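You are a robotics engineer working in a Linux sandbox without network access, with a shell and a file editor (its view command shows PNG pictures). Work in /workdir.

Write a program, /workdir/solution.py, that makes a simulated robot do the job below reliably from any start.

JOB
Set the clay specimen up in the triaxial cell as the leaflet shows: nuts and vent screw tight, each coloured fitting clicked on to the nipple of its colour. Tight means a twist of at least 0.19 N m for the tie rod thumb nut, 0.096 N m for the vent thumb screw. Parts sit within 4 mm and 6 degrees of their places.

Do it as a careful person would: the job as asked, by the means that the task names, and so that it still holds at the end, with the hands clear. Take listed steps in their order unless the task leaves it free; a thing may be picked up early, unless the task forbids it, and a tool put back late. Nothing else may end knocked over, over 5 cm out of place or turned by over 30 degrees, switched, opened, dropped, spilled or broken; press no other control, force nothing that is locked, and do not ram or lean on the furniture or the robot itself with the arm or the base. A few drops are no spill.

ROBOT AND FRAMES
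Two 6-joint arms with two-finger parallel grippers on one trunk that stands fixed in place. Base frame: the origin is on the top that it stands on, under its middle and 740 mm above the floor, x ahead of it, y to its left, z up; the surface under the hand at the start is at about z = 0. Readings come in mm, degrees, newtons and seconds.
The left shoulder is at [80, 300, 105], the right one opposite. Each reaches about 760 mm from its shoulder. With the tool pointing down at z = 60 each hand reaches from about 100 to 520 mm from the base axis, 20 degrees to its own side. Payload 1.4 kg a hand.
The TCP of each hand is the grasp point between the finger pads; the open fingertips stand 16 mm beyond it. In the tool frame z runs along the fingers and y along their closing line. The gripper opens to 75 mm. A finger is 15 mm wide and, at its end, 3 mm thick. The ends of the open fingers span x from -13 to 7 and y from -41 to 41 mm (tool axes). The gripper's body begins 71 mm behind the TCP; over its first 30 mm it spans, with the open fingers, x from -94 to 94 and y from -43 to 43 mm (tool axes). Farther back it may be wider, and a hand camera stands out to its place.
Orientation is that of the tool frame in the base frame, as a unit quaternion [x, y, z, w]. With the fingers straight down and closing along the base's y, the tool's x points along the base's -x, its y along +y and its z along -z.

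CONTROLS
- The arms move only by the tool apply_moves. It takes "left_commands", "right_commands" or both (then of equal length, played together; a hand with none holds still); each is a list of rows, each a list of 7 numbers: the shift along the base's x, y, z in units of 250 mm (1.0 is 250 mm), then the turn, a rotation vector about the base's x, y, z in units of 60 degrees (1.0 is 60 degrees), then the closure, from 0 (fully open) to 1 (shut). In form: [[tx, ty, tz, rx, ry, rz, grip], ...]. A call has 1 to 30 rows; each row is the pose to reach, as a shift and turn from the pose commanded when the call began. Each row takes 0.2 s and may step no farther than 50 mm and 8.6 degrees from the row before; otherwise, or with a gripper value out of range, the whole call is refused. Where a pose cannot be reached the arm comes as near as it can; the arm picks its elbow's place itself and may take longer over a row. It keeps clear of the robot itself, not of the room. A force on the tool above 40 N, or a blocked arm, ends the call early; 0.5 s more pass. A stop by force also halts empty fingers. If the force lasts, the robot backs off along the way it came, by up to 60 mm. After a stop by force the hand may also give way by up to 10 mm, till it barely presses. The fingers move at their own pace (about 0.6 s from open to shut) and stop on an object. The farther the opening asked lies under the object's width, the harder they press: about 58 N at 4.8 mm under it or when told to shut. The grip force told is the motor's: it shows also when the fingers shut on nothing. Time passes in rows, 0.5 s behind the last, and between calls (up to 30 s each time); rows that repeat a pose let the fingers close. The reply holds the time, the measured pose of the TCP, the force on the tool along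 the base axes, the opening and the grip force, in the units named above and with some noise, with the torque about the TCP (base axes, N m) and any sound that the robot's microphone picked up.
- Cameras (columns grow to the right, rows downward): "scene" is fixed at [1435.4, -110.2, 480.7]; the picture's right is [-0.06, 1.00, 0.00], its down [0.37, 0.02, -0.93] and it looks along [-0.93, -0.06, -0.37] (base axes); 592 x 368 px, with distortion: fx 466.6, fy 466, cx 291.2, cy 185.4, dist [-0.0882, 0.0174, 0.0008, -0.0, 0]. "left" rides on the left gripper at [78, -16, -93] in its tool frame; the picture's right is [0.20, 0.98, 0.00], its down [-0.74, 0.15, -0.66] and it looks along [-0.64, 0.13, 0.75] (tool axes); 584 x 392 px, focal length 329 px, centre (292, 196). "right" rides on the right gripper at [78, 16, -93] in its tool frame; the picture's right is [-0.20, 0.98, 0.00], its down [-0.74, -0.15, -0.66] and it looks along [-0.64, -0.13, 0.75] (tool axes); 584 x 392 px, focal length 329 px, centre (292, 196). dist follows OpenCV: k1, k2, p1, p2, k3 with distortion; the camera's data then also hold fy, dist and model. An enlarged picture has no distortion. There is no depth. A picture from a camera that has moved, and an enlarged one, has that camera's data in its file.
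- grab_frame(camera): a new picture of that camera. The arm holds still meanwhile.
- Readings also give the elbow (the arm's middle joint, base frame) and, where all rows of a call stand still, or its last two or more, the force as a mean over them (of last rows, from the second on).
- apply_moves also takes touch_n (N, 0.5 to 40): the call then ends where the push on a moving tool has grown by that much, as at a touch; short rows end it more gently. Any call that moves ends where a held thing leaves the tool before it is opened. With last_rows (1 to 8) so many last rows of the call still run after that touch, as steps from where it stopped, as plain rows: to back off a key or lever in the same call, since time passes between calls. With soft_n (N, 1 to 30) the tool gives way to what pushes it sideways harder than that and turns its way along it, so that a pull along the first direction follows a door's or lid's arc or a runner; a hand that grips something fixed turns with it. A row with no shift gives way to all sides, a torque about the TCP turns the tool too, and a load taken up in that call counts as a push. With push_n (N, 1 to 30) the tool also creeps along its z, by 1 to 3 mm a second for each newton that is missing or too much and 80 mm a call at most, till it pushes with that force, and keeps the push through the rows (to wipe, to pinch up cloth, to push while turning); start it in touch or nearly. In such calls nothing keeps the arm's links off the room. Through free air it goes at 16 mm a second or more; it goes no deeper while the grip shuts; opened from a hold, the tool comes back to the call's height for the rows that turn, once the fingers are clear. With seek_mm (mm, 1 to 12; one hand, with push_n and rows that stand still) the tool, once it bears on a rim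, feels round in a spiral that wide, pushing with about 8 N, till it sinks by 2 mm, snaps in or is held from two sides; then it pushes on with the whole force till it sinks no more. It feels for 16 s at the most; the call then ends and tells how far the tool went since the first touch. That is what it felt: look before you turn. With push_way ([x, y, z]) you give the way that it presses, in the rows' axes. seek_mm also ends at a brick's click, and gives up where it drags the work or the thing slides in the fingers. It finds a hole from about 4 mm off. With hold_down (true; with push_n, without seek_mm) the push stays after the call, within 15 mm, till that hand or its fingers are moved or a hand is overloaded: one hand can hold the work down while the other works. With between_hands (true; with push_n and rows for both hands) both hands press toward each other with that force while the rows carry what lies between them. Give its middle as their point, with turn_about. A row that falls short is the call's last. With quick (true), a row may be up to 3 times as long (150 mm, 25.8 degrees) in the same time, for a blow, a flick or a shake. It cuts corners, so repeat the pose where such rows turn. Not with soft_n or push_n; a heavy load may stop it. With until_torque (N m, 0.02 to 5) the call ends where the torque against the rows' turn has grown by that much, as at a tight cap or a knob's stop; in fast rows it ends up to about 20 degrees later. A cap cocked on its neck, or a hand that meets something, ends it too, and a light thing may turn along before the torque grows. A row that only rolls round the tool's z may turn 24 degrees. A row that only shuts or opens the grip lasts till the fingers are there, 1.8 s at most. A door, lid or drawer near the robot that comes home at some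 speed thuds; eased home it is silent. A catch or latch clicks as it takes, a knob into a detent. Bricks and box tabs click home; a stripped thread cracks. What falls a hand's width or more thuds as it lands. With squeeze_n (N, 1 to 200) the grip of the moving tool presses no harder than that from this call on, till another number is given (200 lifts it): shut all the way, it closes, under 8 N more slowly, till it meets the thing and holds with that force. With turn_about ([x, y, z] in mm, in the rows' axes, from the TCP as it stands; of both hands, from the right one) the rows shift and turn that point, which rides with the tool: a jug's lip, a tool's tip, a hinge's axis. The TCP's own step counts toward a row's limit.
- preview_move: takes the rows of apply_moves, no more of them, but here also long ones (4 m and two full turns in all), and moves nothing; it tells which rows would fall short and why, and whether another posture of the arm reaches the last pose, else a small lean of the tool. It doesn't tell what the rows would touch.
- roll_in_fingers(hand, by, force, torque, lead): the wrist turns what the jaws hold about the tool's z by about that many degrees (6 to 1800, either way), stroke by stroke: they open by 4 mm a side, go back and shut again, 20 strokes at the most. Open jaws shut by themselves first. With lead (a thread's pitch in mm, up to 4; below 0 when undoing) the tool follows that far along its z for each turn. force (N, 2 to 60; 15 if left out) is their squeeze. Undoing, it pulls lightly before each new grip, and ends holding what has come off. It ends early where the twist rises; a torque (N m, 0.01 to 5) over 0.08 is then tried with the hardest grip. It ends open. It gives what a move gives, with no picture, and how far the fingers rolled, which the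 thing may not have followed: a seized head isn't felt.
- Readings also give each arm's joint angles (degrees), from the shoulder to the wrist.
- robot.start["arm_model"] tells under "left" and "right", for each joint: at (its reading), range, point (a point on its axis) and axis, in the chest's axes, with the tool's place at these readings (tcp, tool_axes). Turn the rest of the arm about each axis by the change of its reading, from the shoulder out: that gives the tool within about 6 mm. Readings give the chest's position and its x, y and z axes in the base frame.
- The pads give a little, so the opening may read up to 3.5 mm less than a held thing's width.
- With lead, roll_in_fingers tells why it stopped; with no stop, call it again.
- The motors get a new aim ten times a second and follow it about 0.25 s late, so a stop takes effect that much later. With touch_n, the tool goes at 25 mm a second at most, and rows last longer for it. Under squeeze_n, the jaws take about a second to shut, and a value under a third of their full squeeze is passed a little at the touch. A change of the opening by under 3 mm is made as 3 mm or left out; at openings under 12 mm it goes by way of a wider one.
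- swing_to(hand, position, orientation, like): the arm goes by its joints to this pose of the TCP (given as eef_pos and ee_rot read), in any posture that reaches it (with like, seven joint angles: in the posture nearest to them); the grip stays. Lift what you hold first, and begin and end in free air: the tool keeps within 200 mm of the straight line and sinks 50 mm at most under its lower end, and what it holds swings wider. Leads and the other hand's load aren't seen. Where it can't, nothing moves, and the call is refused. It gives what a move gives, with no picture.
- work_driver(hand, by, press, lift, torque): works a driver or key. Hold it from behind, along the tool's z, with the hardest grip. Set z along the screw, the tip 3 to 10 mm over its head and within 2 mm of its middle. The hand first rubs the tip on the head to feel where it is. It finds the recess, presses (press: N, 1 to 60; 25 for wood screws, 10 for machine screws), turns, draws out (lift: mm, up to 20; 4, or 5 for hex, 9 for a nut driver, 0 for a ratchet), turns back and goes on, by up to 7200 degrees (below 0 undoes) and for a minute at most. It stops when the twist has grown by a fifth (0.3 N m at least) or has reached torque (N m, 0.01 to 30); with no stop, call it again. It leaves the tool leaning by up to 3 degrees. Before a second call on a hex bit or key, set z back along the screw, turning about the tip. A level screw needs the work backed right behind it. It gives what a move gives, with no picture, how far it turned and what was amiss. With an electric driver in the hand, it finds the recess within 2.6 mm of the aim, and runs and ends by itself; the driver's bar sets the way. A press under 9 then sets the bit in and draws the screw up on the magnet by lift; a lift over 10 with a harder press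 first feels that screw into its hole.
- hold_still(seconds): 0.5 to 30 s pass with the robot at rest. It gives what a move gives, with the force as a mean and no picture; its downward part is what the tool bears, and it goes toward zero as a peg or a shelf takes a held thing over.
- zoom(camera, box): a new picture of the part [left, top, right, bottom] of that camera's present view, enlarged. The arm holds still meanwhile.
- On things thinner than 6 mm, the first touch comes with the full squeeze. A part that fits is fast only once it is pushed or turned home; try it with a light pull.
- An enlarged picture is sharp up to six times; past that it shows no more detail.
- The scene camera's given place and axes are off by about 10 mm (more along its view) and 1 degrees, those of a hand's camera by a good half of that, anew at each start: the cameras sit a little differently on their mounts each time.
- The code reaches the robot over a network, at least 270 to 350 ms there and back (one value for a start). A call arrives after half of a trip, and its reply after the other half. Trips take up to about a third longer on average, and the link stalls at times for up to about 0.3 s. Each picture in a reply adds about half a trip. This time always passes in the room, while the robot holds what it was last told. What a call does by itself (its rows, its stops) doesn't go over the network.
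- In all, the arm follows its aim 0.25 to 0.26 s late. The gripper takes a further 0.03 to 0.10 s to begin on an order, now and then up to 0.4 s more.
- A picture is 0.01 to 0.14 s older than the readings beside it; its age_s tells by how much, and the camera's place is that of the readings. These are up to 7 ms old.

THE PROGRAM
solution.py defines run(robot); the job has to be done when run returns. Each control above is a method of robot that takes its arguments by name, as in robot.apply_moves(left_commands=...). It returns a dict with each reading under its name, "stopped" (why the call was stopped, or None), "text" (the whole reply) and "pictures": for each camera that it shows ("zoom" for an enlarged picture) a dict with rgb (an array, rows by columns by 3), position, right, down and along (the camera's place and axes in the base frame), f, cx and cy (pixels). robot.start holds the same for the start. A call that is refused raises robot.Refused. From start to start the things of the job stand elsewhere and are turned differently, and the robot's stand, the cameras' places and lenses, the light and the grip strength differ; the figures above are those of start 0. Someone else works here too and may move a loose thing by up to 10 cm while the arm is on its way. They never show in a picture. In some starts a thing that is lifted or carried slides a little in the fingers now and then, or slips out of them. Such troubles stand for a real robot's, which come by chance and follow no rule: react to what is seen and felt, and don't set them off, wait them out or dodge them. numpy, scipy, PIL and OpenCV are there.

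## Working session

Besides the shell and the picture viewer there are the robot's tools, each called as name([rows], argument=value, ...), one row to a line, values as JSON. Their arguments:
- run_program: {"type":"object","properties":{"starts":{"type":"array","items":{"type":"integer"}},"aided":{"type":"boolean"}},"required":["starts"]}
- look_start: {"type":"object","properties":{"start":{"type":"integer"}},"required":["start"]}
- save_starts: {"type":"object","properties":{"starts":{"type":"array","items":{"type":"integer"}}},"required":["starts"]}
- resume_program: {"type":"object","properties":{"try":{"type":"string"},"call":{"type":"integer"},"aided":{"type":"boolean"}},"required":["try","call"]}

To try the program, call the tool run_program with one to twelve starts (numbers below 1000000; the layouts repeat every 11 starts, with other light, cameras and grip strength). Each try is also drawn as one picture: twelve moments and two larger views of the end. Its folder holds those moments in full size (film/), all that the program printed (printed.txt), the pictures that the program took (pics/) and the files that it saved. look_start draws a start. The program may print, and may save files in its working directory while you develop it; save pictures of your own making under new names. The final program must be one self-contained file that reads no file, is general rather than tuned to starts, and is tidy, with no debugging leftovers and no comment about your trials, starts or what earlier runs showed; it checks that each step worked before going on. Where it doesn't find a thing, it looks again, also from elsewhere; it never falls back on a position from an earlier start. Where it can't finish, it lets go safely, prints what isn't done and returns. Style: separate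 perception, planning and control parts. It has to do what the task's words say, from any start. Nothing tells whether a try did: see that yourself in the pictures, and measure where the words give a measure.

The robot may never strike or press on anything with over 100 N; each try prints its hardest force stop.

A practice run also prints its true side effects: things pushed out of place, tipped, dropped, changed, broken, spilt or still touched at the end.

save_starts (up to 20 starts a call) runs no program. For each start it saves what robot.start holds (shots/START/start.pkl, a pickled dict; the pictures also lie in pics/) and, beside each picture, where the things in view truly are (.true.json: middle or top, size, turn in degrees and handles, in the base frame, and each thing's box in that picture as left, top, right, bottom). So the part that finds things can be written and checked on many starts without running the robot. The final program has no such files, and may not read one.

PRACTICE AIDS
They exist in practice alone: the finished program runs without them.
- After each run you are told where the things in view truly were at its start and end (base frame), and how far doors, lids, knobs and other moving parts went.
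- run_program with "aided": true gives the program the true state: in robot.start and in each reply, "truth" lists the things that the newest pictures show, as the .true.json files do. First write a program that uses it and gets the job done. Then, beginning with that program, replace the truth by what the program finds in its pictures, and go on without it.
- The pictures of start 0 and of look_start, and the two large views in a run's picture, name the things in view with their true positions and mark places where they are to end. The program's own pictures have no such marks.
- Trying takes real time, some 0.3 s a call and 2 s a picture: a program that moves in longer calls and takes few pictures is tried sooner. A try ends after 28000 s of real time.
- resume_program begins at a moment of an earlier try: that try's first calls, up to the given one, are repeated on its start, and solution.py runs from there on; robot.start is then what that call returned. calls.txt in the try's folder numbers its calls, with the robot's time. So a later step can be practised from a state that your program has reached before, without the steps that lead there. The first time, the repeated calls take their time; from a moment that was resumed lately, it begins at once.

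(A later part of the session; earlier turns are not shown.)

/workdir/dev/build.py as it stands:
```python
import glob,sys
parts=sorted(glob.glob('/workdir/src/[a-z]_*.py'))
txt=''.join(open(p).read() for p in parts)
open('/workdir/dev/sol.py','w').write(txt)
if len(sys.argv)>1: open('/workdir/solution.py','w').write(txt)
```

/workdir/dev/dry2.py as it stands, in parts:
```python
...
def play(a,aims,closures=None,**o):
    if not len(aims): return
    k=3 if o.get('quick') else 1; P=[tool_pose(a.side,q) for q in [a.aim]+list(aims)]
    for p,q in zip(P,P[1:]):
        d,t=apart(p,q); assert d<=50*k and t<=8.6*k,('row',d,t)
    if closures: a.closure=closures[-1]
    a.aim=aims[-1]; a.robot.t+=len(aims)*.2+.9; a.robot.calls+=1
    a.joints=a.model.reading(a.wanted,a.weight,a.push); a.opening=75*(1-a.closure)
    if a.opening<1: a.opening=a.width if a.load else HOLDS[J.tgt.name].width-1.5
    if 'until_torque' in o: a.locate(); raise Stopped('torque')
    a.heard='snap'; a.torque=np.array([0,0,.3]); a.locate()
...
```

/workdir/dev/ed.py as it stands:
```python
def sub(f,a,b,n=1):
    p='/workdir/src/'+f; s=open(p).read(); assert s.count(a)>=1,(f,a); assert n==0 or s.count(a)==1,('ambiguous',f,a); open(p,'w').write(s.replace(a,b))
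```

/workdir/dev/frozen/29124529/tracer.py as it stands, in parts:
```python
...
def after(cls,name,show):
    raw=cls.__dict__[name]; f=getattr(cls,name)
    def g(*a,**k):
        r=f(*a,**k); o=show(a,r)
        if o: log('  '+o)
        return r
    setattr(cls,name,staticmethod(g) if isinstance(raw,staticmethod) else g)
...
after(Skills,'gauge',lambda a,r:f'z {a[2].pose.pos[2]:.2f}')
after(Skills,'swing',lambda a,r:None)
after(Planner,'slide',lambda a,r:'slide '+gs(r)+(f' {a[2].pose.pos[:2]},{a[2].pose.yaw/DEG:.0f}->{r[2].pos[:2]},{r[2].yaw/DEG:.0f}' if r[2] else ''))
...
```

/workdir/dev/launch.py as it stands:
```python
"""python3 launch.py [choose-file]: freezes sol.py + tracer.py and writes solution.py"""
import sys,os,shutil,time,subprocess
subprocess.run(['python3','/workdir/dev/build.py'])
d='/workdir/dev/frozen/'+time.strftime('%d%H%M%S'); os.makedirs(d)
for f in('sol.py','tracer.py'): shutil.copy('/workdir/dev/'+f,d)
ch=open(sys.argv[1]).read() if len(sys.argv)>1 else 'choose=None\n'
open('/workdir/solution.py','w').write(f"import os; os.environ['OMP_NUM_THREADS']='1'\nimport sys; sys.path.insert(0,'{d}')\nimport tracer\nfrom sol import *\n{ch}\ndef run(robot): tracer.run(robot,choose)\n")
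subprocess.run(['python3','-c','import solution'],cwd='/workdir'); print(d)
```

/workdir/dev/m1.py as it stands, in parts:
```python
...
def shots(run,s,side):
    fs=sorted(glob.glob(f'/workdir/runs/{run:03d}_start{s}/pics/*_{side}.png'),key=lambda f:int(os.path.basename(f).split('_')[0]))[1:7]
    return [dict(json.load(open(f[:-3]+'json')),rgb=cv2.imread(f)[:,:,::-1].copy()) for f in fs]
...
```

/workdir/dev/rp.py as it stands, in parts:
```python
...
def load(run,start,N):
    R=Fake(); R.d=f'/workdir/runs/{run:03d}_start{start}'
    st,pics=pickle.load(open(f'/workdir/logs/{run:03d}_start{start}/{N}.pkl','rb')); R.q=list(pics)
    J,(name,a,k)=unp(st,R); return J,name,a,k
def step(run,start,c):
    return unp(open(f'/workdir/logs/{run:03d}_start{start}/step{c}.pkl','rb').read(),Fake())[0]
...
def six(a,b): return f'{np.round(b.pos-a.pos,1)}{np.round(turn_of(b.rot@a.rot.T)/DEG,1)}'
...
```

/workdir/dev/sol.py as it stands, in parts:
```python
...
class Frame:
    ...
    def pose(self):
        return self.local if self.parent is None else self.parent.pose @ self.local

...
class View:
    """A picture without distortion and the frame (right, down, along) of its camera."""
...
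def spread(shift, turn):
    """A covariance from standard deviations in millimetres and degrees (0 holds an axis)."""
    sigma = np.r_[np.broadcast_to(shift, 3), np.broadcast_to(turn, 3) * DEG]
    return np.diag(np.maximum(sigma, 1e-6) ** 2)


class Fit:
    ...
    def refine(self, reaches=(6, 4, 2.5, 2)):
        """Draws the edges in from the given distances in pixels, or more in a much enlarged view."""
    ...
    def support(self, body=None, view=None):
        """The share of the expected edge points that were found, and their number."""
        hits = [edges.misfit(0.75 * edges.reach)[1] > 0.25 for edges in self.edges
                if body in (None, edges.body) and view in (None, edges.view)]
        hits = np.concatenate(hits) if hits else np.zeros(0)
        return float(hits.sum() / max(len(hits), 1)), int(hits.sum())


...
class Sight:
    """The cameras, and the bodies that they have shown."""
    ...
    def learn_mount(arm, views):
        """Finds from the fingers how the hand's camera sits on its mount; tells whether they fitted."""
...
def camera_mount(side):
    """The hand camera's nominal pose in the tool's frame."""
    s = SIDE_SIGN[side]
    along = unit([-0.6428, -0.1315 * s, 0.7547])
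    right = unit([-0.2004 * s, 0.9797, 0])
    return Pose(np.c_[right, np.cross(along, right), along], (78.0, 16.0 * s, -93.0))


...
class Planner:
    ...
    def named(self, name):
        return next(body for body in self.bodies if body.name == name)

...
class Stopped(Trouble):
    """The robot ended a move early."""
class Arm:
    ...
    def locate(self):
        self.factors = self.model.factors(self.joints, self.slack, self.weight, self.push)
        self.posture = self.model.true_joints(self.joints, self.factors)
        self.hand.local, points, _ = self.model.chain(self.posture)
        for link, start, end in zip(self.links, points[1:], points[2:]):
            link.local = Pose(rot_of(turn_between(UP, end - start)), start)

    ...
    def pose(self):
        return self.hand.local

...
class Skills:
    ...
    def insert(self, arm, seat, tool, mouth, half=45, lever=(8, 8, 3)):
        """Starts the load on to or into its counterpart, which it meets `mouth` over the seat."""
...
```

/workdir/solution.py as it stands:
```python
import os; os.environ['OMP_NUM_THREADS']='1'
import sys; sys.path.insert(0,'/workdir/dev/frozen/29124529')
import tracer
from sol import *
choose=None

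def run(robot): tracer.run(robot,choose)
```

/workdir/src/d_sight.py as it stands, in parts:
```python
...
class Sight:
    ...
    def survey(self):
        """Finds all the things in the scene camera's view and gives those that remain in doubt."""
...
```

```bash
cd /workdir; cat src/d_sight.py src/b_parts.py; cat dev/m1.py
```

```text
# =====================================================================================
# Perception: taking pictures and keeping the model of the scene in line with them
# =====================================================================================
TABLE_AREA = ((50, -700), (950, 350))
STANDING = spread((2.5, 2.5, 0.3), 0)
IN_FINGERS = spread((2, 0.4, 2), (1.5, 5, 1.5))


class Sight:
    """The cameras, and the bodies that they have shown."""

    def __init__(self, robot):
        self.robot, self.bodies = robot, []
        self.lens = robot.start['pictures']
        self.camera = Frame(camera_pose(self.lens['scene']))

    def enlarged(self, camera, frame, point, half):
        """A picture of what lies within about `half` millimetres of a point."""
        lens, seen = self.lens[camera], frame.pose.inverse()(point)
        size, slope = np.array(lens['rgb'].shape[1::-1]), seen[:2] / seen[2]
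        middle = slope * (1 + lens.get('dist', [0])[0] * slope @ slope) * lens['f'] + (lens['cx'], lens['cy'])
        reach = size * np.clip(lens['f'] * half / seen[2] / size[0], 1 / 14, 0.499)
        middle = np.clip(middle, reach, size - reach)
        return self.robot.zoom(camera=camera, box=[*(middle - reach), *(middle + reach)])['pictures']['zoom']

    def scene_view(self, point, half, screens=()):
        return View(self.enlarged('scene', self.camera, point, half), Frame(self.camera.pose), screens)

    def hand_view(self, arm, point=None, half=None, screens=()):
        picture = (self.robot.grab_frame(camera=arm.side)['pictures'][arm.side] if point is None
                   else self.enlarged(arm.side, arm.camera, point, half))
        return View(picture, arm.camera, [*arm.fingers, *screens])

    def panorama(self):
        """The scene camera's view, put together from enlarged pictures."""
        height, width = self.lens['scene']['rgb'].shape[:2]
        boxes = [np.multiply((x, y, x + 1 / 3, y + 1 / 3), (width, height) * 2)
                 for y in (0.163, 0.435, 0.666) for x in (0, 0.222, 0.444, 0.666)]
        tiles = [self.robot.zoom(camera='scene', box=box.tolist())['pictures']['zoom'] for box in boxes]
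        return self.with_table(View(stitch(tiles), self.camera))

    def with_table(self, view):
        """Gives a view the table's colour, against which the other colours are judged."""
        points = grid(np.arange(60, 800, 18), np.arange(-420, 250, 18), 0)
        points = points[(points[:, 0] > 300) & (points[:, 1] < 100) | bool(self.bodies)]
        view.table = view.commonest(points[view.sees(points, self.bodies)])
        return view

    def survey(self):
        """Finds all the things in the scene camera's view and gives those that remain in doubt."""
        view, given, doubtful = self.panorama(), self.camera.local, []
        for name, rise in (('head', 15), ('specimen', 8), ('base', 8), ('leaflet', 0), ('rest', 3), ('tray', 3),
                           ('yellow', 0), ('red', 0), ('blue', 0), ('chamber', 0)):
            body = Body(name, SHAPES[name], Pose())
            family = [body] + [Body(part, SHAPES[part], Pose(None, at), body) for part, at in CARRIED.get(name, ())]
            if Search([view], family, self.bodies).run(*TABLE_AREA, rise) < FOUND:
                doubtful.append(body)
            self.bodies += family
            if rise:
                self.level(view, given, doubtful)
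        for body in doubtful[:]:
            family = body.family(self.bodies)
            if Search([view], family, [other for other in self.bodies if other not in family]).run(*TABLE_AREA, 2) > FOUND:
                doubtful.remove(body)
        self.centre_on_trunk(view)
        self.level(view, given, doubtful)
        return doubtful

    def centre_on_trunk(self, view):
        """Finds the foot of the robot's trunk and shifts the scene so that it is at the origin."""
        trunk, found = Body('trunk', SHAPES['trunk'], Pose()), []
        for side in range(-48, 49, 12):
            trunk.place(Pose(None, (0, side, 0)))
            fit = Fit([(view, [trunk])], {trunk: spread((15, 15, 0), 0)}, self.bodies)
            found.append((fit.scan(trunk, spread((15, 6, 0), 0)).refine().support()[0], trunk.pose))
        trunk.place(max(found, key=lambda pair: pair[0])[1])
        self.bodies.append(trunk)
        for frame in [self.camera] + [body for body in self.bodies if body.parent is None]:
            frame.local = frame.local.shifted(-trunk.pose.pos)

    def level(self, view, given, doubtful):
        """Fits the scene camera's place and the things' places so that they all stand on the table."""
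        roots = [body for body in self.bodies if body.parent is None and body.name != 'trunk']
        found = {frame: frame.local for frame in (self.camera, *roots)}
        self.camera.local = given
        for body in roots:
            body.local = upright(body.pose.pos * (1, 1, 0), body.pose.yaw)
        sure = [body for body in self.bodies if body.name != 'leaflet' and body.chain()[-1] not in doubtful]
        free = {body: spread((80, 80, 0.05), (0, 0, 8 * body.shape.turns)) for body in roots}
        fit = Fit([(view, sure)], {self.camera: spread((10, 10, 16), 0.8), **free}, self.bodies)
        for frame, local in found.items():
            frame.local = local
        fit.refine((3, 2))

    @staticmethod
    def learn_mount(arm, views):
        """Finds from the fingers how the hand's camera sits on its mount; tells whether they fitted."""
        given, found = camera_mount(arm.side), []
        for seed, along in enumerate((0, 12, -12, 24, -24, 6, -6, 18, -18, 32, -32)):
            arm.camera.local = given
            fit = Fit([(view, arm.fingers) for view in views], {arm.camera: spread((5, 5, 11), 0.7)})
            arm.camera.local = given @ Pose(None, (0, 0, along))
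            fit.scan(arm.camera, spread(5 + seed / 3, 0.7), 1000, seed).refine((8, 5, 3, 2, 2))
            found.append((fit.support()[0], arm.camera.local))
            if found[-1][0] > 0.85:
                break
        support, arm.camera.local = max(found, key=lambda pair: pair[0])
        return support > 0.68

    def learn_arm(self, arm, shots):
        """Finds the arm's errors from the things seen, and gives the number of shots that fitted.

        A shot is a view with the joints' readings and their play.
        """
        things, fitted = [body for body in self.bodies if body.name != 'leaflet'], 0
        now = arm.joints, arm.slack
        for view, arm.joints, arm.slack in shots:
            for seed in range(4):
                arm.forget()
                doubt = 1.5 * arm.model.doubt(arm.joints, arm.factors) + spread(1.5, 0.3)
                fit = Fit([(view, things)], {arm.hand: 9 * doubt}, self.bodies)
                if fit.scan(arm.hand, doubt, 1500, seed).refine((8, 5, 3, 2, 2)).support()[0] > 0.68:
                    arm.model.learn(arm.joints, arm.factors, arm.pose, fit.information - fit.stiffness)
                    fitted += 1
                    break
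        arm.joints, arm.slack = now
        arm.forget()
        return fitted

    def near(self, point, reach):
        return [body for body in self.bodies if body.name not in ('leaflet', 'trunk')
                and norm(body.middle - point) < body.shape.extent + reach]

    @staticmethod
    def best_fit(sights, free, scans, screens, judge):
        """Fits, and scans wider and wider until the judge finds enough of the edges."""
        start, best = {frame: frame.local for frame in free}, (-1.0, None, None)
        for seed, widen in enumerate((1, 3, 8)):
            for frame, local in start.items():
                frame.local = local
            fit = Fit(sights, {frame: doubt * (widen if frame in scans else 1) for frame, doubt in free.items()}, screens)
            for frame in scans:
                fit.scan(frame, free[frame] * widen, 1200, seed)
            merit = judge(fit.refine((6, 4, 3, 2, 2))) - 0.04 * seed
            best = max(best, (merit, fit, {frame: frame.local for frame in free}), key=lambda tried: tried[0])
            if best[0] > 0.62:
                break
        merit, fit, found = best
        for frame, local in (found if merit > 0.4 else start).items():
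            frame.local = local
        return merit

    def in_hand(self, arm):
        """Corrects the load's place in the fingers. Glass does not show well enough against the room for that."""
        body = arm.load
        if body.shape.opaque:
            view = self.hand_view(arm, body.middle, 1.5 * body.shape.extent + 8)
            self.best_fit([(view, [body])], {arm.grasp: IN_FINGERS}, [arm.grasp], (), lambda fit: fit.support()[0])

    def look(self, arm, point, half, target=None, doubt=STANDING, eye=None):
        """Corrects the hand's frame, its load and the things near a point; tells whether they fitted.

        `doubt` is that of the target's place. `eye` is the other arm, if its camera sees the point too.
        """
        arm.forget()
        things, hand = self.near(point, 1.3 * half), [arm.palm]
        close, scene = self.hand_view(arm, point, half), self.scene_view(point, max(1.5 * half, 105), hand)
        sights = [(close, things), (scene, things + arm.fingers)]
        free = {arm.hand: arm.model.doubt(arm.joints, arm.factors) + spread(2.5, 0.3), scene.frame: spread(0.5, 0.03)}
        if eye:
            sights.append((self.hand_view(eye, point, max(1.3 * half, 105), hand), things + arm.fingers))
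            free[eye.hand] = spread(0.5, 0.06)
        for root in {body.chain()[-1] for body in things} - {arm.hand}:
            free[root] = spread((0.8, 0.8, 0), (0, 0, 0.4 * root.shape.turns))
        scans = [arm.hand]
        for frame, covariance in ((arm.load and arm.grasp, IN_FINGERS / 3), (target, doubt)):
            if frame:
                free[frame] = covariance
                scans.append(frame)
        main, height = close if close.shows(point) else scene, arm.pose.pos[2]

        def judge(fit):
            if abs(arm.pose.pos[2] - height) > 8:
                return 0.0
            if target:
                share, count = fit.support(target, main)
                return share * min(1, count / 20)
            return min(fit.support(view=main)[0], fit.support(arm.load)[0] + 0.1 if arm.load else 1)

        merit = self.best_fit(sights, free, scans, self.bodies, judge)
        for mover in filter(None, (arm, eye)):
            mover.believe()
        return merit > 0.5

    def place_hand(self, arm, without=()):
        """Corrects the hand's frame by all that its camera shows, and gives that view."""
        arm.forget()
        view = self.hand_view(arm)
        things = [body for body in self.bodies if body.name != 'leaflet' and body not in without]
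        doubt = arm.model.doubt(arm.joints, arm.factors) + spread(2.5, 0.3)
        self.best_fit([(view, things)], {arm.hand: doubt}, [arm.hand], things, lambda fit: fit.support()[0])
        arm.believe()
        return view

    def search(self, arm, body, reach):
        """Looks for a body within `reach` of where it was, or else all over the table; tells whether it is found."""
        family, parent, before = body.family(self.bodies), body.parent, body.pose
        others = [other for other in self.bodies if other not in family]
        area = (before.pos[:2] - reach, before.pos[:2] + reach) if reach else TABLE_AREA
        views = [self.with_table(self.place_hand(arm, family)), self.panorama()]
        views[1].screens = [arm.palm, *arm.fingers]
        body.attach(None)
        if Search(views, family, others).run(*area) > FOUND:
            under = [other for other in others if other.name in BOARD_TOP
                     and other.shape.gap(other.pose.inverse()([body.pose.pos]), 3) < 3]
            body.attach(under[0] if under and body.pose.pos[2] > 3 else None)
            return True
        body.place(before)
        body.attach(parent)
        return False


# =====================================================================================
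# The parts. Each has its origin at the middle of its foot and z along its axis.
# =====================================================================================
PLATE_TOP, SPIGOT_TOP, PEDESTAL_TOP, ROD_TOP = 22.0, 29.0, 38.0, 198.0
RODS = [58.0 * heading(a * DEG)[:2] for a in (90, 210, 330)]
NIPPLES = {'yellow': (52.0, -102.0), 'blue': (0.0, -102.0), 'red': (-52.0, -102.0)}
NIPPLE_FOOT, NIPPLE_TOP = 26.5, 39.5
VENT_HOLE = (0.0, -33.0)
HEAD_THICK, BOSS_TOP = 13.0, 35.0
CHAMBER_HEIGHT = 142.0
HEAD_TOP = PLATE_TOP + CHAMBER_HEIGHT + HEAD_THICK
NUT_SEAT = HEAD_TOP + 3
RAM_FOOT, BOSS_MOUTH = PEDESTAL_TOP + 108, HEAD_TOP - HEAD_THICK + BOSS_TOP
FITTING_HEIGHT = {'yellow': 50.0, 'blue': 34.0, 'red': 34.0}
BOARD_TOP = {'base': PLATE_TOP, 'tray': 8.0, 'rest': 8.0}

# What the base and the two boards carry, and where.
CARRIED = {
    'base': [('rods', (0, 0, 0))],
    'rest': [('disc', (-70, 0, 16)), ('disc', (0, 0, 16)), ('pad', (70, 0, 16))],
    'tray': [*(('nut', (x, 0, 8)) for x in (-60, 0, 60)), *(('washer', (x, -70, 17.3)) for x in (-60, 0, 60)),
             ('ram', (120, 0, 8)), ('vent screw', (120, -70, 12.5))],
}

# Logarithms of red over green, blue over green and brightness, each less that of the table.
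COLOURS = {
    'table': (0, 0, 0), 'glass': (-0.03, 0.06, -0.25), 'grey': (0.12, 0.09, 0.05), 'white': (0.14, 0.05, 0.35),
    'steel': (0.12, 0.03, -0.1), 'dark': (0.11, 0.08, -1.0), 'wood': (0.3, -0.27, 0.05), 'brass': (0.3, -0.55, -0.5),
    'clay': (0.62, -0.2, -0.85), 'red': (1.05, -0.02, -0.65), 'blue': (-0.3, 0.52, -0.45),
    'yellow': (0.24, -1.1, -0.3), 'paper': (0.14, 0.04, 0.17),
}


def base_shape():
    """The cell's base, with its origin under the pedestal and the nipples towards -y."""
    shape = Shape().box((-79.7, -135.0, 0), (79.7, 79.7, PLATE_TOP))
    shape.drum(38.2, PLATE_TOP, SPIGOT_TOP - 2, rims=(True, False))
    shape.drum(18.8, SPIGOT_TOP, PEDESTAL_TOP - 0.3)
    for colour, at in NIPPLES.items():
        shape.rim(15.1, PLATE_TOP, at).drum(8.9, PLATE_TOP, NIPPLE_FOOT - 0.2, at)
        shape.drum(3.8, NIPPLE_FOOT, NIPPLE_TOP - 1.2, at, rims=(False, True))
        shape.paint(colour, ring(12.5, PLATE_TOP + 0.5, at, 6))
    shape.paint('grey', grid((-70, 70), (-70, 0, 70), PLATE_TOP + 0.5))
    return shape.paint('grey', grid((-26, 26), (-125, -70), PLATE_TOP + 0.5)).paint('blue', ring(32, SPIGOT_TOP))


def rods_shape():
    shape = Shape()
    for at in RODS:
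        shape.drum(3.85, PLATE_TOP, ROD_TOP - 0.3, at, rims=(True, False))
    return shape


def head_shape():
    shape = Shape(turns=True).drum(69.8, 0.2, HEAD_THICK - 0.2).drum(14.9, HEAD_THICK, BOSS_TOP - 0.3)
    shape.rim(6.1, BOSS_TOP).rim(3.1, HEAD_THICK, VENT_HOLE)
    for at in RODS:
        shape.rim(4.45, HEAD_THICK, at)
    shape.paint('blue', ring(62, HEAD_THICK, count=12)).paint('blue', ring(44, HEAD_THICK))
    return shape.paint('brass', column(24, 28))


def fitting_shape(colour):
    top = FITTING_HEIGHT[colour] - 1.4
    shape = Shape().drum(10.5, 0.2, 14.4).drum(10.5, 15.4, top)
    shape.drum(8.9, top, top + 1.4, rims=(False, True), outline=False)
    return shape.paint(colour, column(20, top)).paint(colour, ring(8, top, count=6)).paint(colour, ring(8, 19, count=6))


def chamber_shape():
    shape = Shape(opaque=False).drum(45.0, 0, CHAMBER_HEIGHT, bore=39.0).rim(39.0, 0).rim(39.0, CHAMBER_HEIGHT)
    return shape.paint('glass', ring(40, 0)).paint('glass', ring(40, 35)).paint('glass', ring(40, 75))


def tray_shape():
    """The board that carries the washers, nuts, ram and vent screw, with its origin amid the nuts."""
    shape = Shape().box((-88.0, -100.0, 0), (150.0, 30.0, 8.0))
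    shape.drum(16.0, 8, 38, (120, 0)).drum(14.0, 8, 19.7, (120, -70))
    return shape.paint('wood', grid((-82, -30, 30, 90, 144), (-94, -35, 24), 8))


def leaflet_shape():
    """The leaning board and the room over its foot, with its face towards -y."""
    corners = [(x, y, z) for x in (-210, 210) for y, z in ((-92, 0), (55, 265), (68, 265), (96, 0))]
    shape = Shape().block(corners)
    shape.lines = [(np.array(corners[a], float), np.array(corners[b], float))
                   for a, b in ((0, 1), (4, 5), (0, 4), (1, 5), (0, 3))]
    shape.paint('paper', [(x, -92 + 0.555 * z, z) for x in (-200, -70, 70, 200) for z in (8, 130, 255)])
    shape.paint('paper', grid(np.linspace(-200, 200, 6), -88, 8)).paint('paper', grid(-202, (-20, 30, 80), 0))
    return shape.paint('table', grid(np.linspace(-200, 200, 6), -112, 0)).paint('table', grid(-228, (-85, -30, 30, 85), 0))


def rest_shape():
    shape = Shape().box((-100, -30, 0), (100, 30, 8))
    for x in (-70, 0, 70):
        shape.drum(13.0, 8, 16, (x, 0), rims=(True, False))
    return shape.paint('wood', grid((-95, -35, 35, 95), (-24, 24), 8))


SHAPES = {
    'base': base_shape(),
    'rods': rods_shape(),
    'head': head_shape(),
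    'chamber': chamber_shape(),
    'disc': Shape().drum(18.9, 0.1, 7.9).paint('grey', ring(14, 8)),
    'specimen': Shape().drum(18.9, 0.2, 75.8).paint('clay', ring(16, 3) + ring(16, 38) + ring(16, 76)),
    'pad': Shape().drum(18.9, 0.2, 13.5).drum(10.7, 13.5, 15.8, rims=(False, True)).paint('white', ring(16, 13.5)),
    'washer': Shape().drum(10.8, 0.1, 2.9).rim(4.7, 3.0).paint('steel', ring(8, 3)),
    'nut': Shape().drum(13.15, 6.1, 15.5).rim(4.4, 16.0).paint('brass', ring(10, 15.5)),
    'ram': Shape().drum(6.0, 0, 76.0, rims=(False, False)).drum(11.0, 76.0, 89.8).paint('steel', column(45, 89)),
    'vent screw': (Shape().drum(6.0, 8.0, 34.0, rims=(False, False)).drum(10.85, 34.0, 44.8)
                   .paint('dark', ring(8, 44.8))),
    'rest': rest_shape(),
    'leaflet': leaflet_shape(),
    'trunk': Shape().drum(50, 0, 45).drum(24, 45, 900, rims=(False, False), outline=False),
    'tray': tray_shape(),
    **{colour: fitting_shape(colour) for colour in NIPPLES},
}


class Hold(NamedTuple):
    """How a kind of part is gripped."""
    low: float        # height of the pads' lower corners over the part's foot
    width: float      # what lies between the pads
    opening: float
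    squeeze: float    # newtons
    weight: float     # kilograms
    tilts: tuple      # of the tool from straight down, in degrees, the best first
    lift: float = 40.0
    off: float = 0.0  # from the part's axis to the grip, along the closing line
    at: tuple = (0.0, 0.0, 0.0)  # where that axis is
    depth: float = 0.0           # by which the part is in or on its holder at first


FULL_SQUEEZE = 200.0
HOLDS = {
    **{colour: Hold(height - 24, 20.8, 40, FULL_SQUEEZE, 0.03, (20, 24, 28, 32, 36, 40, 44, 48))
       for colour, height in FITTING_HEIGHT.items()},
    'chamber': Hold(129, 9, 28, FULL_SQUEEZE, 0.27, (55, 59, 51), 30, off=42),
    'specimen': Hold(50, 38, 56, 6, 0.16, (55, 51, 47, 59, 43)),
    'disc': Hold(2.2, 38, 54, 15, 0.02, (43, 45, 47, 49, 51, 41, 38)),
    'pad': Hold(6, 38, 54, 15, 0.03, (43, 46, 48, 50, 52, 40, 37)),
    'rest': Hold(9.5, 26, 44, 25, 0.0, (44, 47, 49, 51, 52, 40), 0, at=(70.0, 0.0, 0.0)),
    'head': Hold(16, 30, 50, FULL_SQUEEZE, 0.5, (48, 50, 45, 52, 42)),
    'washer': Hold(-3, 21.6, 36, 20, 0.0, (42, 45, 38, 34, 48, 30), depth=6),
    'nut': Hold(6.5, 26.3, 42, 20, 0.02, (42, 45, 38, 34, 48, 30)),
    'vent screw': Hold(35.5, 20.5, 40, 20, 0.02, (45, 41, 49, 37, 33), depth=7.2),
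    'ram': Hold(78.5, 22, 40, 25, 0.1, (45, 49, 41, 53, 37), 50, depth=30),
}


class Thread(NamedTuple):
    """How a nut or screw goes on. Heights are those of its foot over its seat."""
    mouth: float    # where it meets its counterpart
    start: float    # where the thread takes
    pitch: float
    tight: float    # newton metres that the job asks for
    squeeze: float  # newtons with which the fingers give that twist without slipping


THREADS = {'nut': Thread(ROD_TOP - NUT_SEAT, 7.0, 1.25, 0.19, FULL_SQUEEZE), 'vent screw': Thread(8.0, 5.8, 1.0, 0.096, 40)}
TWIST_TO_SPARE = 0.08
import sys,glob,re,time,json; sys.path.insert(0,'/workdir/dev')
from rp import *
np.set_printoptions(precision=1,suppress=True,linewidth=250)
def shots(run,s,side):
    fs=sorted(glob.glob(f'/workdir/runs/{run:03d}_start{s}/pics/*_{side}.png'),key=lambda f:int(os.path.basename(f).split('_')[0]))[1:7]
    return [dict(json.load(open(f[:-3]+'json')),rgb=cv2.imread(f)[:,:,::-1].copy()) for f in fs]
if __name__=='__main__':
  for run,s in [(63,k) for k in (340,338,332,335)]+[(62,120),(62,230)]:
    fs=sorted(int(re.findall(r'step(\d+)',f)[0]) for f in glob.glob(f'/workdir/logs/{run:03d}_start{s}/step*.pkl'))
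    J=step(run,s,fs[1])
    for a in(J.right,):
        views=[View(p,a.camera,a.fingers) for p in shots(run,s,a.side)]
        for seed in range(6):
            t=time.process_time(); a.camera.local=camera_mount(a.side); doubt=spread(5,0.7)
            fit=Fit([(v,a.fingers) for v in views],{a.camera:doubt}).scan(a.camera,doubt*(1+seed//3),1000,seed).refine((8,5,3,2,2))
            d=fit.drift()
            print(s,a.side,seed,six(camera_mount(a.side),a.camera.local),'%.2f'%fit.support()[0],'%.0f'%(d@fit.stiffness@d),'%.1fs'%(time.process_time()-t))
```

```bash
cd /workdir; export OMP_NUM_THREADS=1; python3 - <<'E'
s=open('dev/dry2.py').read()
s=s.replace("if 'until_torque' in o: a.locate(); raise Stopped('torque')","if 'until_torque' in o: a.joints=a.aim=aims[0]; a.locate(); a.wanted=a.posture; raise Stopped('torque')")
open('dev/dry2.py','w').write(s)
E
python3 dev/build.py; (timeout 550 python3 dev/dry2.py 11 12 13 14 15 16 > /tmp/d1.txt 2>&1 &  timeout 550 python3 dev/dry2.py 17 18 19 20 21 > /tmp/d2.txt 2>&1; wait); cat /tmp/d1.txt /tmp/d2.txt; cat dev/rp.py
```

```text
== layout 0
  cpu 35 sim 1397 calls 739
== layout 1
  cpu 51 sim 1415 calls 752
== layout 2
  cpu 39 sim 1375 calls 733
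== layout 3
  cpu 33 sim 1384 calls 736
== layout 4
  cpu 48 sim 1391 calls 736
== layout 5
  cpu 45 sim 1379 calls 734
== layout 6
  cpu 37 sim 1391 calls 735
== layout 7
  cpu 36 sim 1401 calls 734
== layout 8
  cpu 32 sim 1392 calls 745
== layout 9
  cpu 40 sim 1367 calls 735
== layout 10
  cpu 45 sim 1470 calls 787
"""offline replay of a logged look: job,res,views=replay(run,start,N)"""
import os; os.environ['OMP_NUM_THREADS']='1'
import sys,io; sys.path.insert(0,'/workdir/dev')
from tools import *
import sol
class Fake:
    class Refused(Exception): pass
    def __init__(s): s.q=[]
    def zoom(s,**k):
        n,p=s.q.pop(0)
        import glob
        fs=sorted(glob.glob(s.d+'/pics/*.png'),key=lambda f:int(os.path.basename(f).split('_')[0]))[3:]
        calls=[int(l.split()[0]) for l in open(s.d+'/calls.txt') if l.split()[-1] in('zoom','grab_frame')]
        if len(fs)!=len(calls): print('count mismatch',len(fs),len(calls))
        return {'pictures':{c:dict(d,rgb=cv2.imread(fs[calls.index(n)])[:,:,::-1].copy()) for c,d in p.items()}}
    grab_frame=zoom
def unp(b,R):
    class U(pickle.Unpickler):
        def persistent_load(s,i):
            if i[0]=='robot': return R
            if i[0]=='img': return np.zeros(i[1],np.uint8)
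            return getattr(sol,i[0])[i[1]]
    return U(io.BytesIO(b)).load()
def load(run,start,N):
    R=Fake(); R.d=f'/workdir/runs/{run:03d}_start{start}'
    st,pics=pickle.load(open(f'/workdir/logs/{run:03d}_start{start}/{N}.pkl','rb')); R.q=list(pics)
    J,(name,a,k)=unp(st,R); return J,name,a,k
def step(run,start,c):
    return unp(open(f'/workdir/logs/{run:03d}_start{start}/step{c}.pkl','rb').read(),Fake())[0]
LAST={}
_bf=Sight.best_fit
def bf(sights,free,*a):
    m=_bf(sights,free,*a); LAST.update(sights=sights,merit=m,free=free); return m
Sight.best_fit=staticmethod(bf)
def six(a,b): return f'{np.round(b.pos-a.pos,1)}{np.round(turn_of(b.rot@a.rot.T)/DEG,1)}'
def replay(run,start,N,show=True):
    J,name,a,k=load(run,start,N); arm=a[0]; h=arm.pose; g=arm.load and arm.held
    r=getattr(J.sight,name)(*a,**k)
    o=f'{start}#{N} {name} {LAST.get("merit",0):.2f} hand{six(h,arm.pose)}'
    if g: o+=f' grasp{np.round(arm.pose.rot@(arm.held.pos-g.pos),1)}{np.round(arm.pose.rot@turn_of(arm.held.rot@g.rot.T)/DEG,1)} net{np.round(turn_of(arm.held.rot@aim(0,0).T@aim(0,0))/DEG*0+arm.load.pose.lean,1)}'
    print(o)
    return J,[draw(v,b,J.sight.bodies) for v,b in LAST['sights']] if show else None
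```

```bash
cd /workdir; export OMP_NUM_THREADS=1; cat > dev/m2.py <<'E'
import sys; sys.path.insert(0,'/workdir/dev')
from m1 import *
for run,s in [(63,k) for k in map(int,sys.argv[1:])]:
    fs=sorted(int(re.findall(r'step(\d+)',f)[0]) for f in glob.glob(f'/workdir/logs/{run:03d}_start{s}/step*.pkl'))
    J=step(run,s,fs[1])
    for a in(J.right,J.left):
        P=shots(run,s,a.side)
        if len(P)<6: continue
        old=a.camera.local
        views=[View(p,a.camera,a.fingers) for p in P]
        t=time.process_time(); r=Sight.learn_mount(a,views)
        sup=Fit([(v,a.fingers) for v in views],{a.camera:spread(5,.7)}).refine((2,)).support()[0]
        print(s,a.side,r,six(camera_mount(a.side),a.camera.local),'old',six(camera_mount(a.side),old),'%.2f %.1fs'%(sup,time.process_time()-t),flush=True)
E
(timeout 500 python3 dev/m2.py 330 331 332 333 334 > /tmp/d1.txt 2>&1 & timeout 500 python3 dev/m2.py 335 336 337 338 339 340 > /tmp/d2.txt 2>&1; wait); cat /tmp/d1.txt /tmp/d2.txt; cat dev/sv.py
```

```text
330 right True [ 5.7  0.8 -0.6][-0.7  0.   0.4] old [ 5.7  0.8 -0.6][-0.7  0.   0.4] 0.93 1.1s
330 left True [-6.   3.4  3.6][ 0.4  0.  -0.2] old [-6.1  3.4  3.6][ 0.4  0.1 -0.2] 0.86 1.1s
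331 right True [4.5 4.  1.7][0.2 0.2 0.2] old [4.5 4.  1.7][0.2 0.2 0.2] 0.97 1.1s
331 left True [-0.5  7.2  4.6][-0.4 -0.   0.3] old [-0.5  7.2  4.6][-0.4 -0.   0.3] 0.81 5.4s
332 right True [ 4.8  1.5 -7.5][-0.4  0.5  0.2] old [ 4.8  1.5 -7.5][-0.4  0.5  0.2] 0.88 1.0s
332 left True [ 0.6 -7.   0.3][ 0.6 -0.3 -0.4] old [ 0.6 -6.9  0.3][ 0.6 -0.3 -0.4] 0.86 1.1s
333 right True [-2.2 -3.1  4.5][0.5 0.1 0.1] old [-2.2 -3.1  4.5][0.5 0.1 0.1] 0.91 1.1s
333 left True [-1.7 -4.2  2.2][ 0.1  0.5 -0.6] old [-1.6 -4.1  2.2][ 0.1  0.4 -0.6] 0.87 1.1s
334 right True [-2.9  1.7  6.9][-0.3  0.3  0.1] old [-2.9  1.7  6.9][-0.3  0.3  0.1] 0.89 1.1s
334 left True [-5.2  2.5  5.3][ 0.2  0.1 -0.5] old [-5.2  2.6  5.3][ 0.2  0.1 -0.5] 0.75 5.6s
335 right True [-7.6 -2.4  7.2][-0.3  0.2  0.5] old [-7.6 -2.4  7.2][-0.3  0.2  0.5] 0.92 1.1s
335 left True [-8.3  4.5  3.8][-0.3  0.3 -0.5] old [-8.4  4.3  3.8][-0.3  0.3 -0.6] 0.75 5.8s
336 right True [ 2.   2.  -1.8][0.4 0.3 0.1] old [ 2.   2.  -1.8][0.4 0.3 0.1] 0.91 1.1s
336 left True [-4.9 -2.3  4.8][-0.2  0.2 -0.6] old [-4.8 -2.2  4.8][-0.2  0.1 -0.6] 0.81 5.6s
337 right True [-5.8  2.8  2.4][ 0.3 -0.1  0.4] old [-5.8  2.8  2.4][ 0.3 -0.1  0.4] 0.90 1.1s
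337 left True [ 6.2 -2.4 -6.1][ 0.3 -0.1 -0.2] old [ 6.2 -2.5 -6.1][ 0.2 -0.1 -0.2] 0.84 5.8s
338 right True [  2.8   1.7 -12. ][-0.  -0.3 -0.1] old [  2.8   1.7 -12. ][-0.  -0.3 -0.1] 0.94 1.0s
338 left True [-4.1  4.5  5.5][-0.1  0.  -0.3] old [-4.1  4.5  5.5][-0.1  0.  -0.3] 0.86 1.2s
339 right True [ 9.2  0.9 -0.5][ 0.  -0.8  0.8] old [ 9.2  0.9 -0.6][ 0.  -0.8  0.8] 0.91 1.1s
339 left True [-4.5 -0.3  4.1][-0.6  0.4 -0.5] old [-4.5 -0.3  4.1][-0.6  0.4 -0.5] 0.79 5.8s
340 right True [-6.7  0.2 21.8][-0.5 -0.5 -0.6] old [10.2 -5.6 10.7][-1.3 -3.7 -0.9] 0.86 1.7s
340 left True [ 1.3 -4.6 -2.3][-0.7  0.5  0. ] old [ 1.3 -4.6 -2.3][-0.7  0.4  0. ] 0.79 5.6s
import sys,glob,pickle,time; sys.path.insert(0,'/workdir/dev')
from exp import *
def unpack(o):
    if isinstance(o,dict): return {k:(cv2.imdecode(v,1) if k=='rgb' else unpack(v)) for k,v in o.items()}
    return [unpack(v) for v in o] if isinstance(o,list) else o
def load(s): return unpack(pickle.load(open(glob.glob(f'/workdir/runs/06[01]_start{s}/survey.pkl')[0],'rb')))
def stitch0(tiles):
    focal=float(np.mean([t['f'] for t in tiles]))
    lo=np.min([(-np.array([t['cx'],t['cy']]))/t['f'] for t in tiles],axis=0); hi=np.max([(np.array(t['rgb'].shape[1::-1])-(t['cx'],t['cy']))/t['f'] for t in tiles],axis=0)
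    size=((hi-lo)*focal).astype(int); c=-lo*focal
    acc=np.zeros((size[1],size[0],3),np.float32); W=np.zeros(acc.shape[:2],np.float32)
    for t in tiles:
        k=focal/t['f']; M=np.array([[k,0,c[0]-.5-k*(t['cx']-.5)],[0,k,c[1]-.5-k*(t['cy']-.5)]])
        h,w=t['rgb'].shape[:2]; wt=np.outer(np.minimum(np.arange(h),np.arange(h)[::-1]),np.minimum(np.arange(w),np.arange(w)[::-1])).astype(np.float32)+.01
        wt=cv2.warpAffine(wt,M,tuple(size)); acc+=cv2.warpAffine(t['rgb'].astype(np.float32),M,tuple(size),flags=cv2.INTER_CUBIC,borderMode=cv2.BORDER_REPLICATE)*wt[...,None]; W+=wt
    return dict(tiles[0],rgb=np.clip(acc/np.maximum(W,1e-6)[...,None],0,255).astype(np.uint8),f=focal,cx=c[0],cy=c[1])
```

```bash
cd /workdir; export OMP_NUM_THREADS=1; python3 - <<'E'
import sys; sys.path.insert(0,'dev')
from ed import sub
sub('d_sight.py',"return support > 0.68\n\n    def learn_arm","return support > 0.58\n\n    def learn_arm")
E
python3 dev/build.py; grep -h 'survey#' logs/063_start3*/log.txt | cut -c1-420; cat > dev/s8.py <<'E'
import sys; sys.path.insert(0,'/workdir/dev')
from rp import *
import time,re,glob
np.set_printoptions(precision=1,suppress=True,linewidth=250)
for s in map(int,sys.argv[2:]):
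    run=int(sys.argv[1])
    J,name,a,k=load(run,s,1); t=time.process_time(); d=J.sight.survey()
    fs=sorted(int(re.findall(r'step(\d+)',f)[0]) for f in glob.glob(f'/workdir/logs/{run:03d}_start{s}/step*.pkl'))
    O=step(run,s,fs[1])
    print(s,[b.name for b in d],'%.0fs'%(time.process_time()-t),' '.join(f'{b.name}{(b.pose.pos-O.plan.named(b.name).pose.pos)[:2]}' for b in J.sight.bodies if b.parent is None and b.name in('base','head','rest','tray','red','chamber')),flush=True)
E
(timeout 550 python3 dev/s8.py 63 330 331 332 333 334 > /tmp/d1.txt 2>&1 & timeout 550 python3 dev/s8.py 63 335 336 337 338 339 340 > /tmp/d2.txt 2>&1; wait); cat /tmp/d1.txt /tmp/d2.txt
```

```text
  survey#1 c12  [] 11s doubtful [] headE[-4.1 -4.2 -0.5] specimenE[-3.2 -3.  -0. ] baseE[-1.6 -2.5 -0. ] yellowE[ 0.2 -1.5 -0. ] redE[ 1.  -2.3 -0. ] blueE[ 0.2 -1.7 -0. ] chamberE[-4.1 -2.8  0. ]
  survey#1 c12  [] 11s doubtful [] headE[-5.1 -0.8 -0.5] specimenE[-4.6  0.4 -0. ] baseE[-3.8  0.7 -0. ] yellowE[-1.8 -0.1  0. ] redE[-1.   0.3 -0. ] blueE[-1.8  0.1 -0. ] chamberE[-5.3  0.9 -0. ]
  survey#1 c12  [] 12s doubtful [] headE[-4.4 -1.8 -0.5] specimenE[-2.9 -1.7 -0. ] baseE[-3.2 -1.1 -0. ] yellowE[-1.5 -0.9 -0. ] redE[-1.4 -1.4 -0. ] blueE[-1.9 -1.3 -0. ] chamberE[-5.  -0.8  0. ]
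  survey#1 c12  [] 12s doubtful [] headE[ 0.5  2.1 -0.5] specimenE[ 0.2  1.5 -0. ] baseE[-0.2  1.4 -0. ] yellowE[-0.4  1.5 -0. ] redE[-0.2  0.2 -0. ] blueE[ 0.3  0.9 -0. ] chamberE[-0.1  2.2  0. ]
  survey#1 c12  [] 12s doubtful [] headE[-4.3  0.8 -0.5] specimenE[-4.5  2.4 -0. ] baseE[-3.2  0.9 -0. ] yellow redE[-3.1  1.3 -0. ] blueE[-3.   1.4 -0. ] chamberE[-4.6  1.8  0. ]
  survey#1 c12  [] 12s doubtful [] headE[-5.7 -2.4 -0.5] specimenE[-3.9 -1.5 -0. ] baseE[-3.9 -1.  -0. ] yellow redE[-2.1 -1.4 -0. ] blueE[-2.5 -1.1 -0. ] chamberE[-5.8 -1.  -0. ]
  survey#1 c12  [] 12s doubtful [] headE[-4.2 -1.3 -0.5] specimenE[-1.8  0.  -0. ] baseE[-2.2 -0.3 -0. ] yellow redE[ 0.8 -0.3 -0. ] blueE[-1.2  0.2 -0. ] chamberE[-4.7 -0.7 -0. ]
  survey#1 c12  [] 12s doubtful [] headE[-2.8  0.3 -0.5] specimenE[-2.6  1.  -0. ] baseE[-2.1  0.6 -0. ] yellowE[-1.6  0.9 -0. ] redE[-0.6  0.3 -0. ] blueE[-1.1  0.8 -0. ] chamberE[-3.2  1.5 -0. ]
  survey#1 c12  [] 11s doubtful [] headE[-5.3 -2.1 -0.5] specimenE[-3.5 -1.5 -0. ] baseE[-3.  -1.2 -0. ] yellow redE[-0.7 -1.5 -0. ] blueE[-24.1 -48.1  -0. ] chamberE[-4.8 -1.7 -0. ]
  survey#1 c12  [] 12s doubtful [] headE[-5.6 -1.2 -0.5] specimenE[-3.2 -0.3 -0. ] baseE[-2.7 -0.4 -0. ] yellowE[-1.4 -0.7 -0. ] redE[-0.8 -1.2 -0. ] blueE[-1.5 -0.6 -0. ] chamberE[-5.9  0.1  0. ]
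  survey#1 c12  [] 12s doubtful [] headE[-2.4  2.7 -0.5] specimenE[-2.2  2.9 -0. ] baseE[-2.9  2.  -0. ] yellowE[-2.1  1.5  0. ] redE[-0.5  0.6 -0. ] blueE[-2.4  2.6 -0. ] chamberE[-3.8  3.4 -0. ]
330 [] 11s head[-0.3 -0.5] base[-0.1 -0.3] rest[-0.1 -0.5] tray[-0.  -0.1] red[ 0.1 -0.3] chamber[-0.2 -0.3]
331 [] 10s head[0. 0.] base[ 0. -0.] rest[ 0. -0.] tray[-0.  0.] red[-0.  0.] chamber[ 0. -0.]
332 [] 11s head[-0.2 -0. ] base[-0.2  0. ] rest[-0.2 -0.1] tray[-0.1  0. ] red[-0.1  0. ] chamber[-0.2 -0. ]
333 [] 10s head[-0.2 -0.2] base[-0.1 -0.1] rest[-0.2 -0.2] tray[-0.  -0.1] red[ 0.  -0.1] chamber[-0.2 -0.1]
334 [] 10s head[0.1 0.1] base[0.  0.1] rest[0.  0.1] tray[0. 0.] red[-0.  0.] chamber[0.  0.1]
335 [] 10s head[-0.1 -0.1] base[-0. -0.] rest[-0.  -0.1] tray[-0. -0.] red[-0. -0.] chamber[-0. -0.]
336 [] 10s head[-0.  0.] base[-0.  0.] rest[-0.  0.] tray[-0.  0.] red[-0.  0.] chamber[-0.  0.]
337 [] 10s head[ 0.1 -0. ] base[ 0. -0.] rest[0. 0.] tray[ 0. -0.] red[ 0. -0.] chamber[ 0. -0.]
338 [] 9s head[-0.3 -0.4] base[-0.1 -0.3] rest[-0.2 -0.4] tray[-0.  -0.1] red[ 0.  -0.2] chamber[-0.2 -0.3]
339 [] 10s head[-0.  -0.1] base[-0. -0.] rest[-0.  -0.1] tray[-0. -0.] red[ 0. -0.] chamber[-0.  -0.1]
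340 [] 9s head[0.1 0.1] base[0.1 0.1] rest[0.1 0.1] tray[0.1 0. ] red[-0.   0.1] chamber[0.1 0.1]
```

```bash
cd /workdir; export OMP_NUM_THREADS=1; python3 - <<'E'
s=open('dev/tracer.py').read()
s=s.replace("after(Skills,'swing',lambda a,r:None)","after(Skills,'tighten',lambda a,r:f'TIGHT {r}')\nafter(Skills,'put_back',lambda a,r:'PUT BACK')\nafter(Sight,'learn_mount',lambda a,r:f'mount {r} '+six(camera_mount(a[0].side),a[0].camera.local))")
open('dev/tracer.py','w').write(s)
E
python3 dev/launch.py; cat solution.py; df -h /workdir | tail -1; du -sh runs logs
```

```text
/workdir/dev/frozen/29140934
import os; os.environ['OMP_NUM_THREADS']='1'
import sys; sys.path.insert(0,'/workdir/dev/frozen/29140934')
import tracer
from sol import *
choose=None

def run(robot): tracer.run(robot,choose)
/dev/vda        252G  4.2G   77G   6% /
2.3G	runs
114M	logs
```

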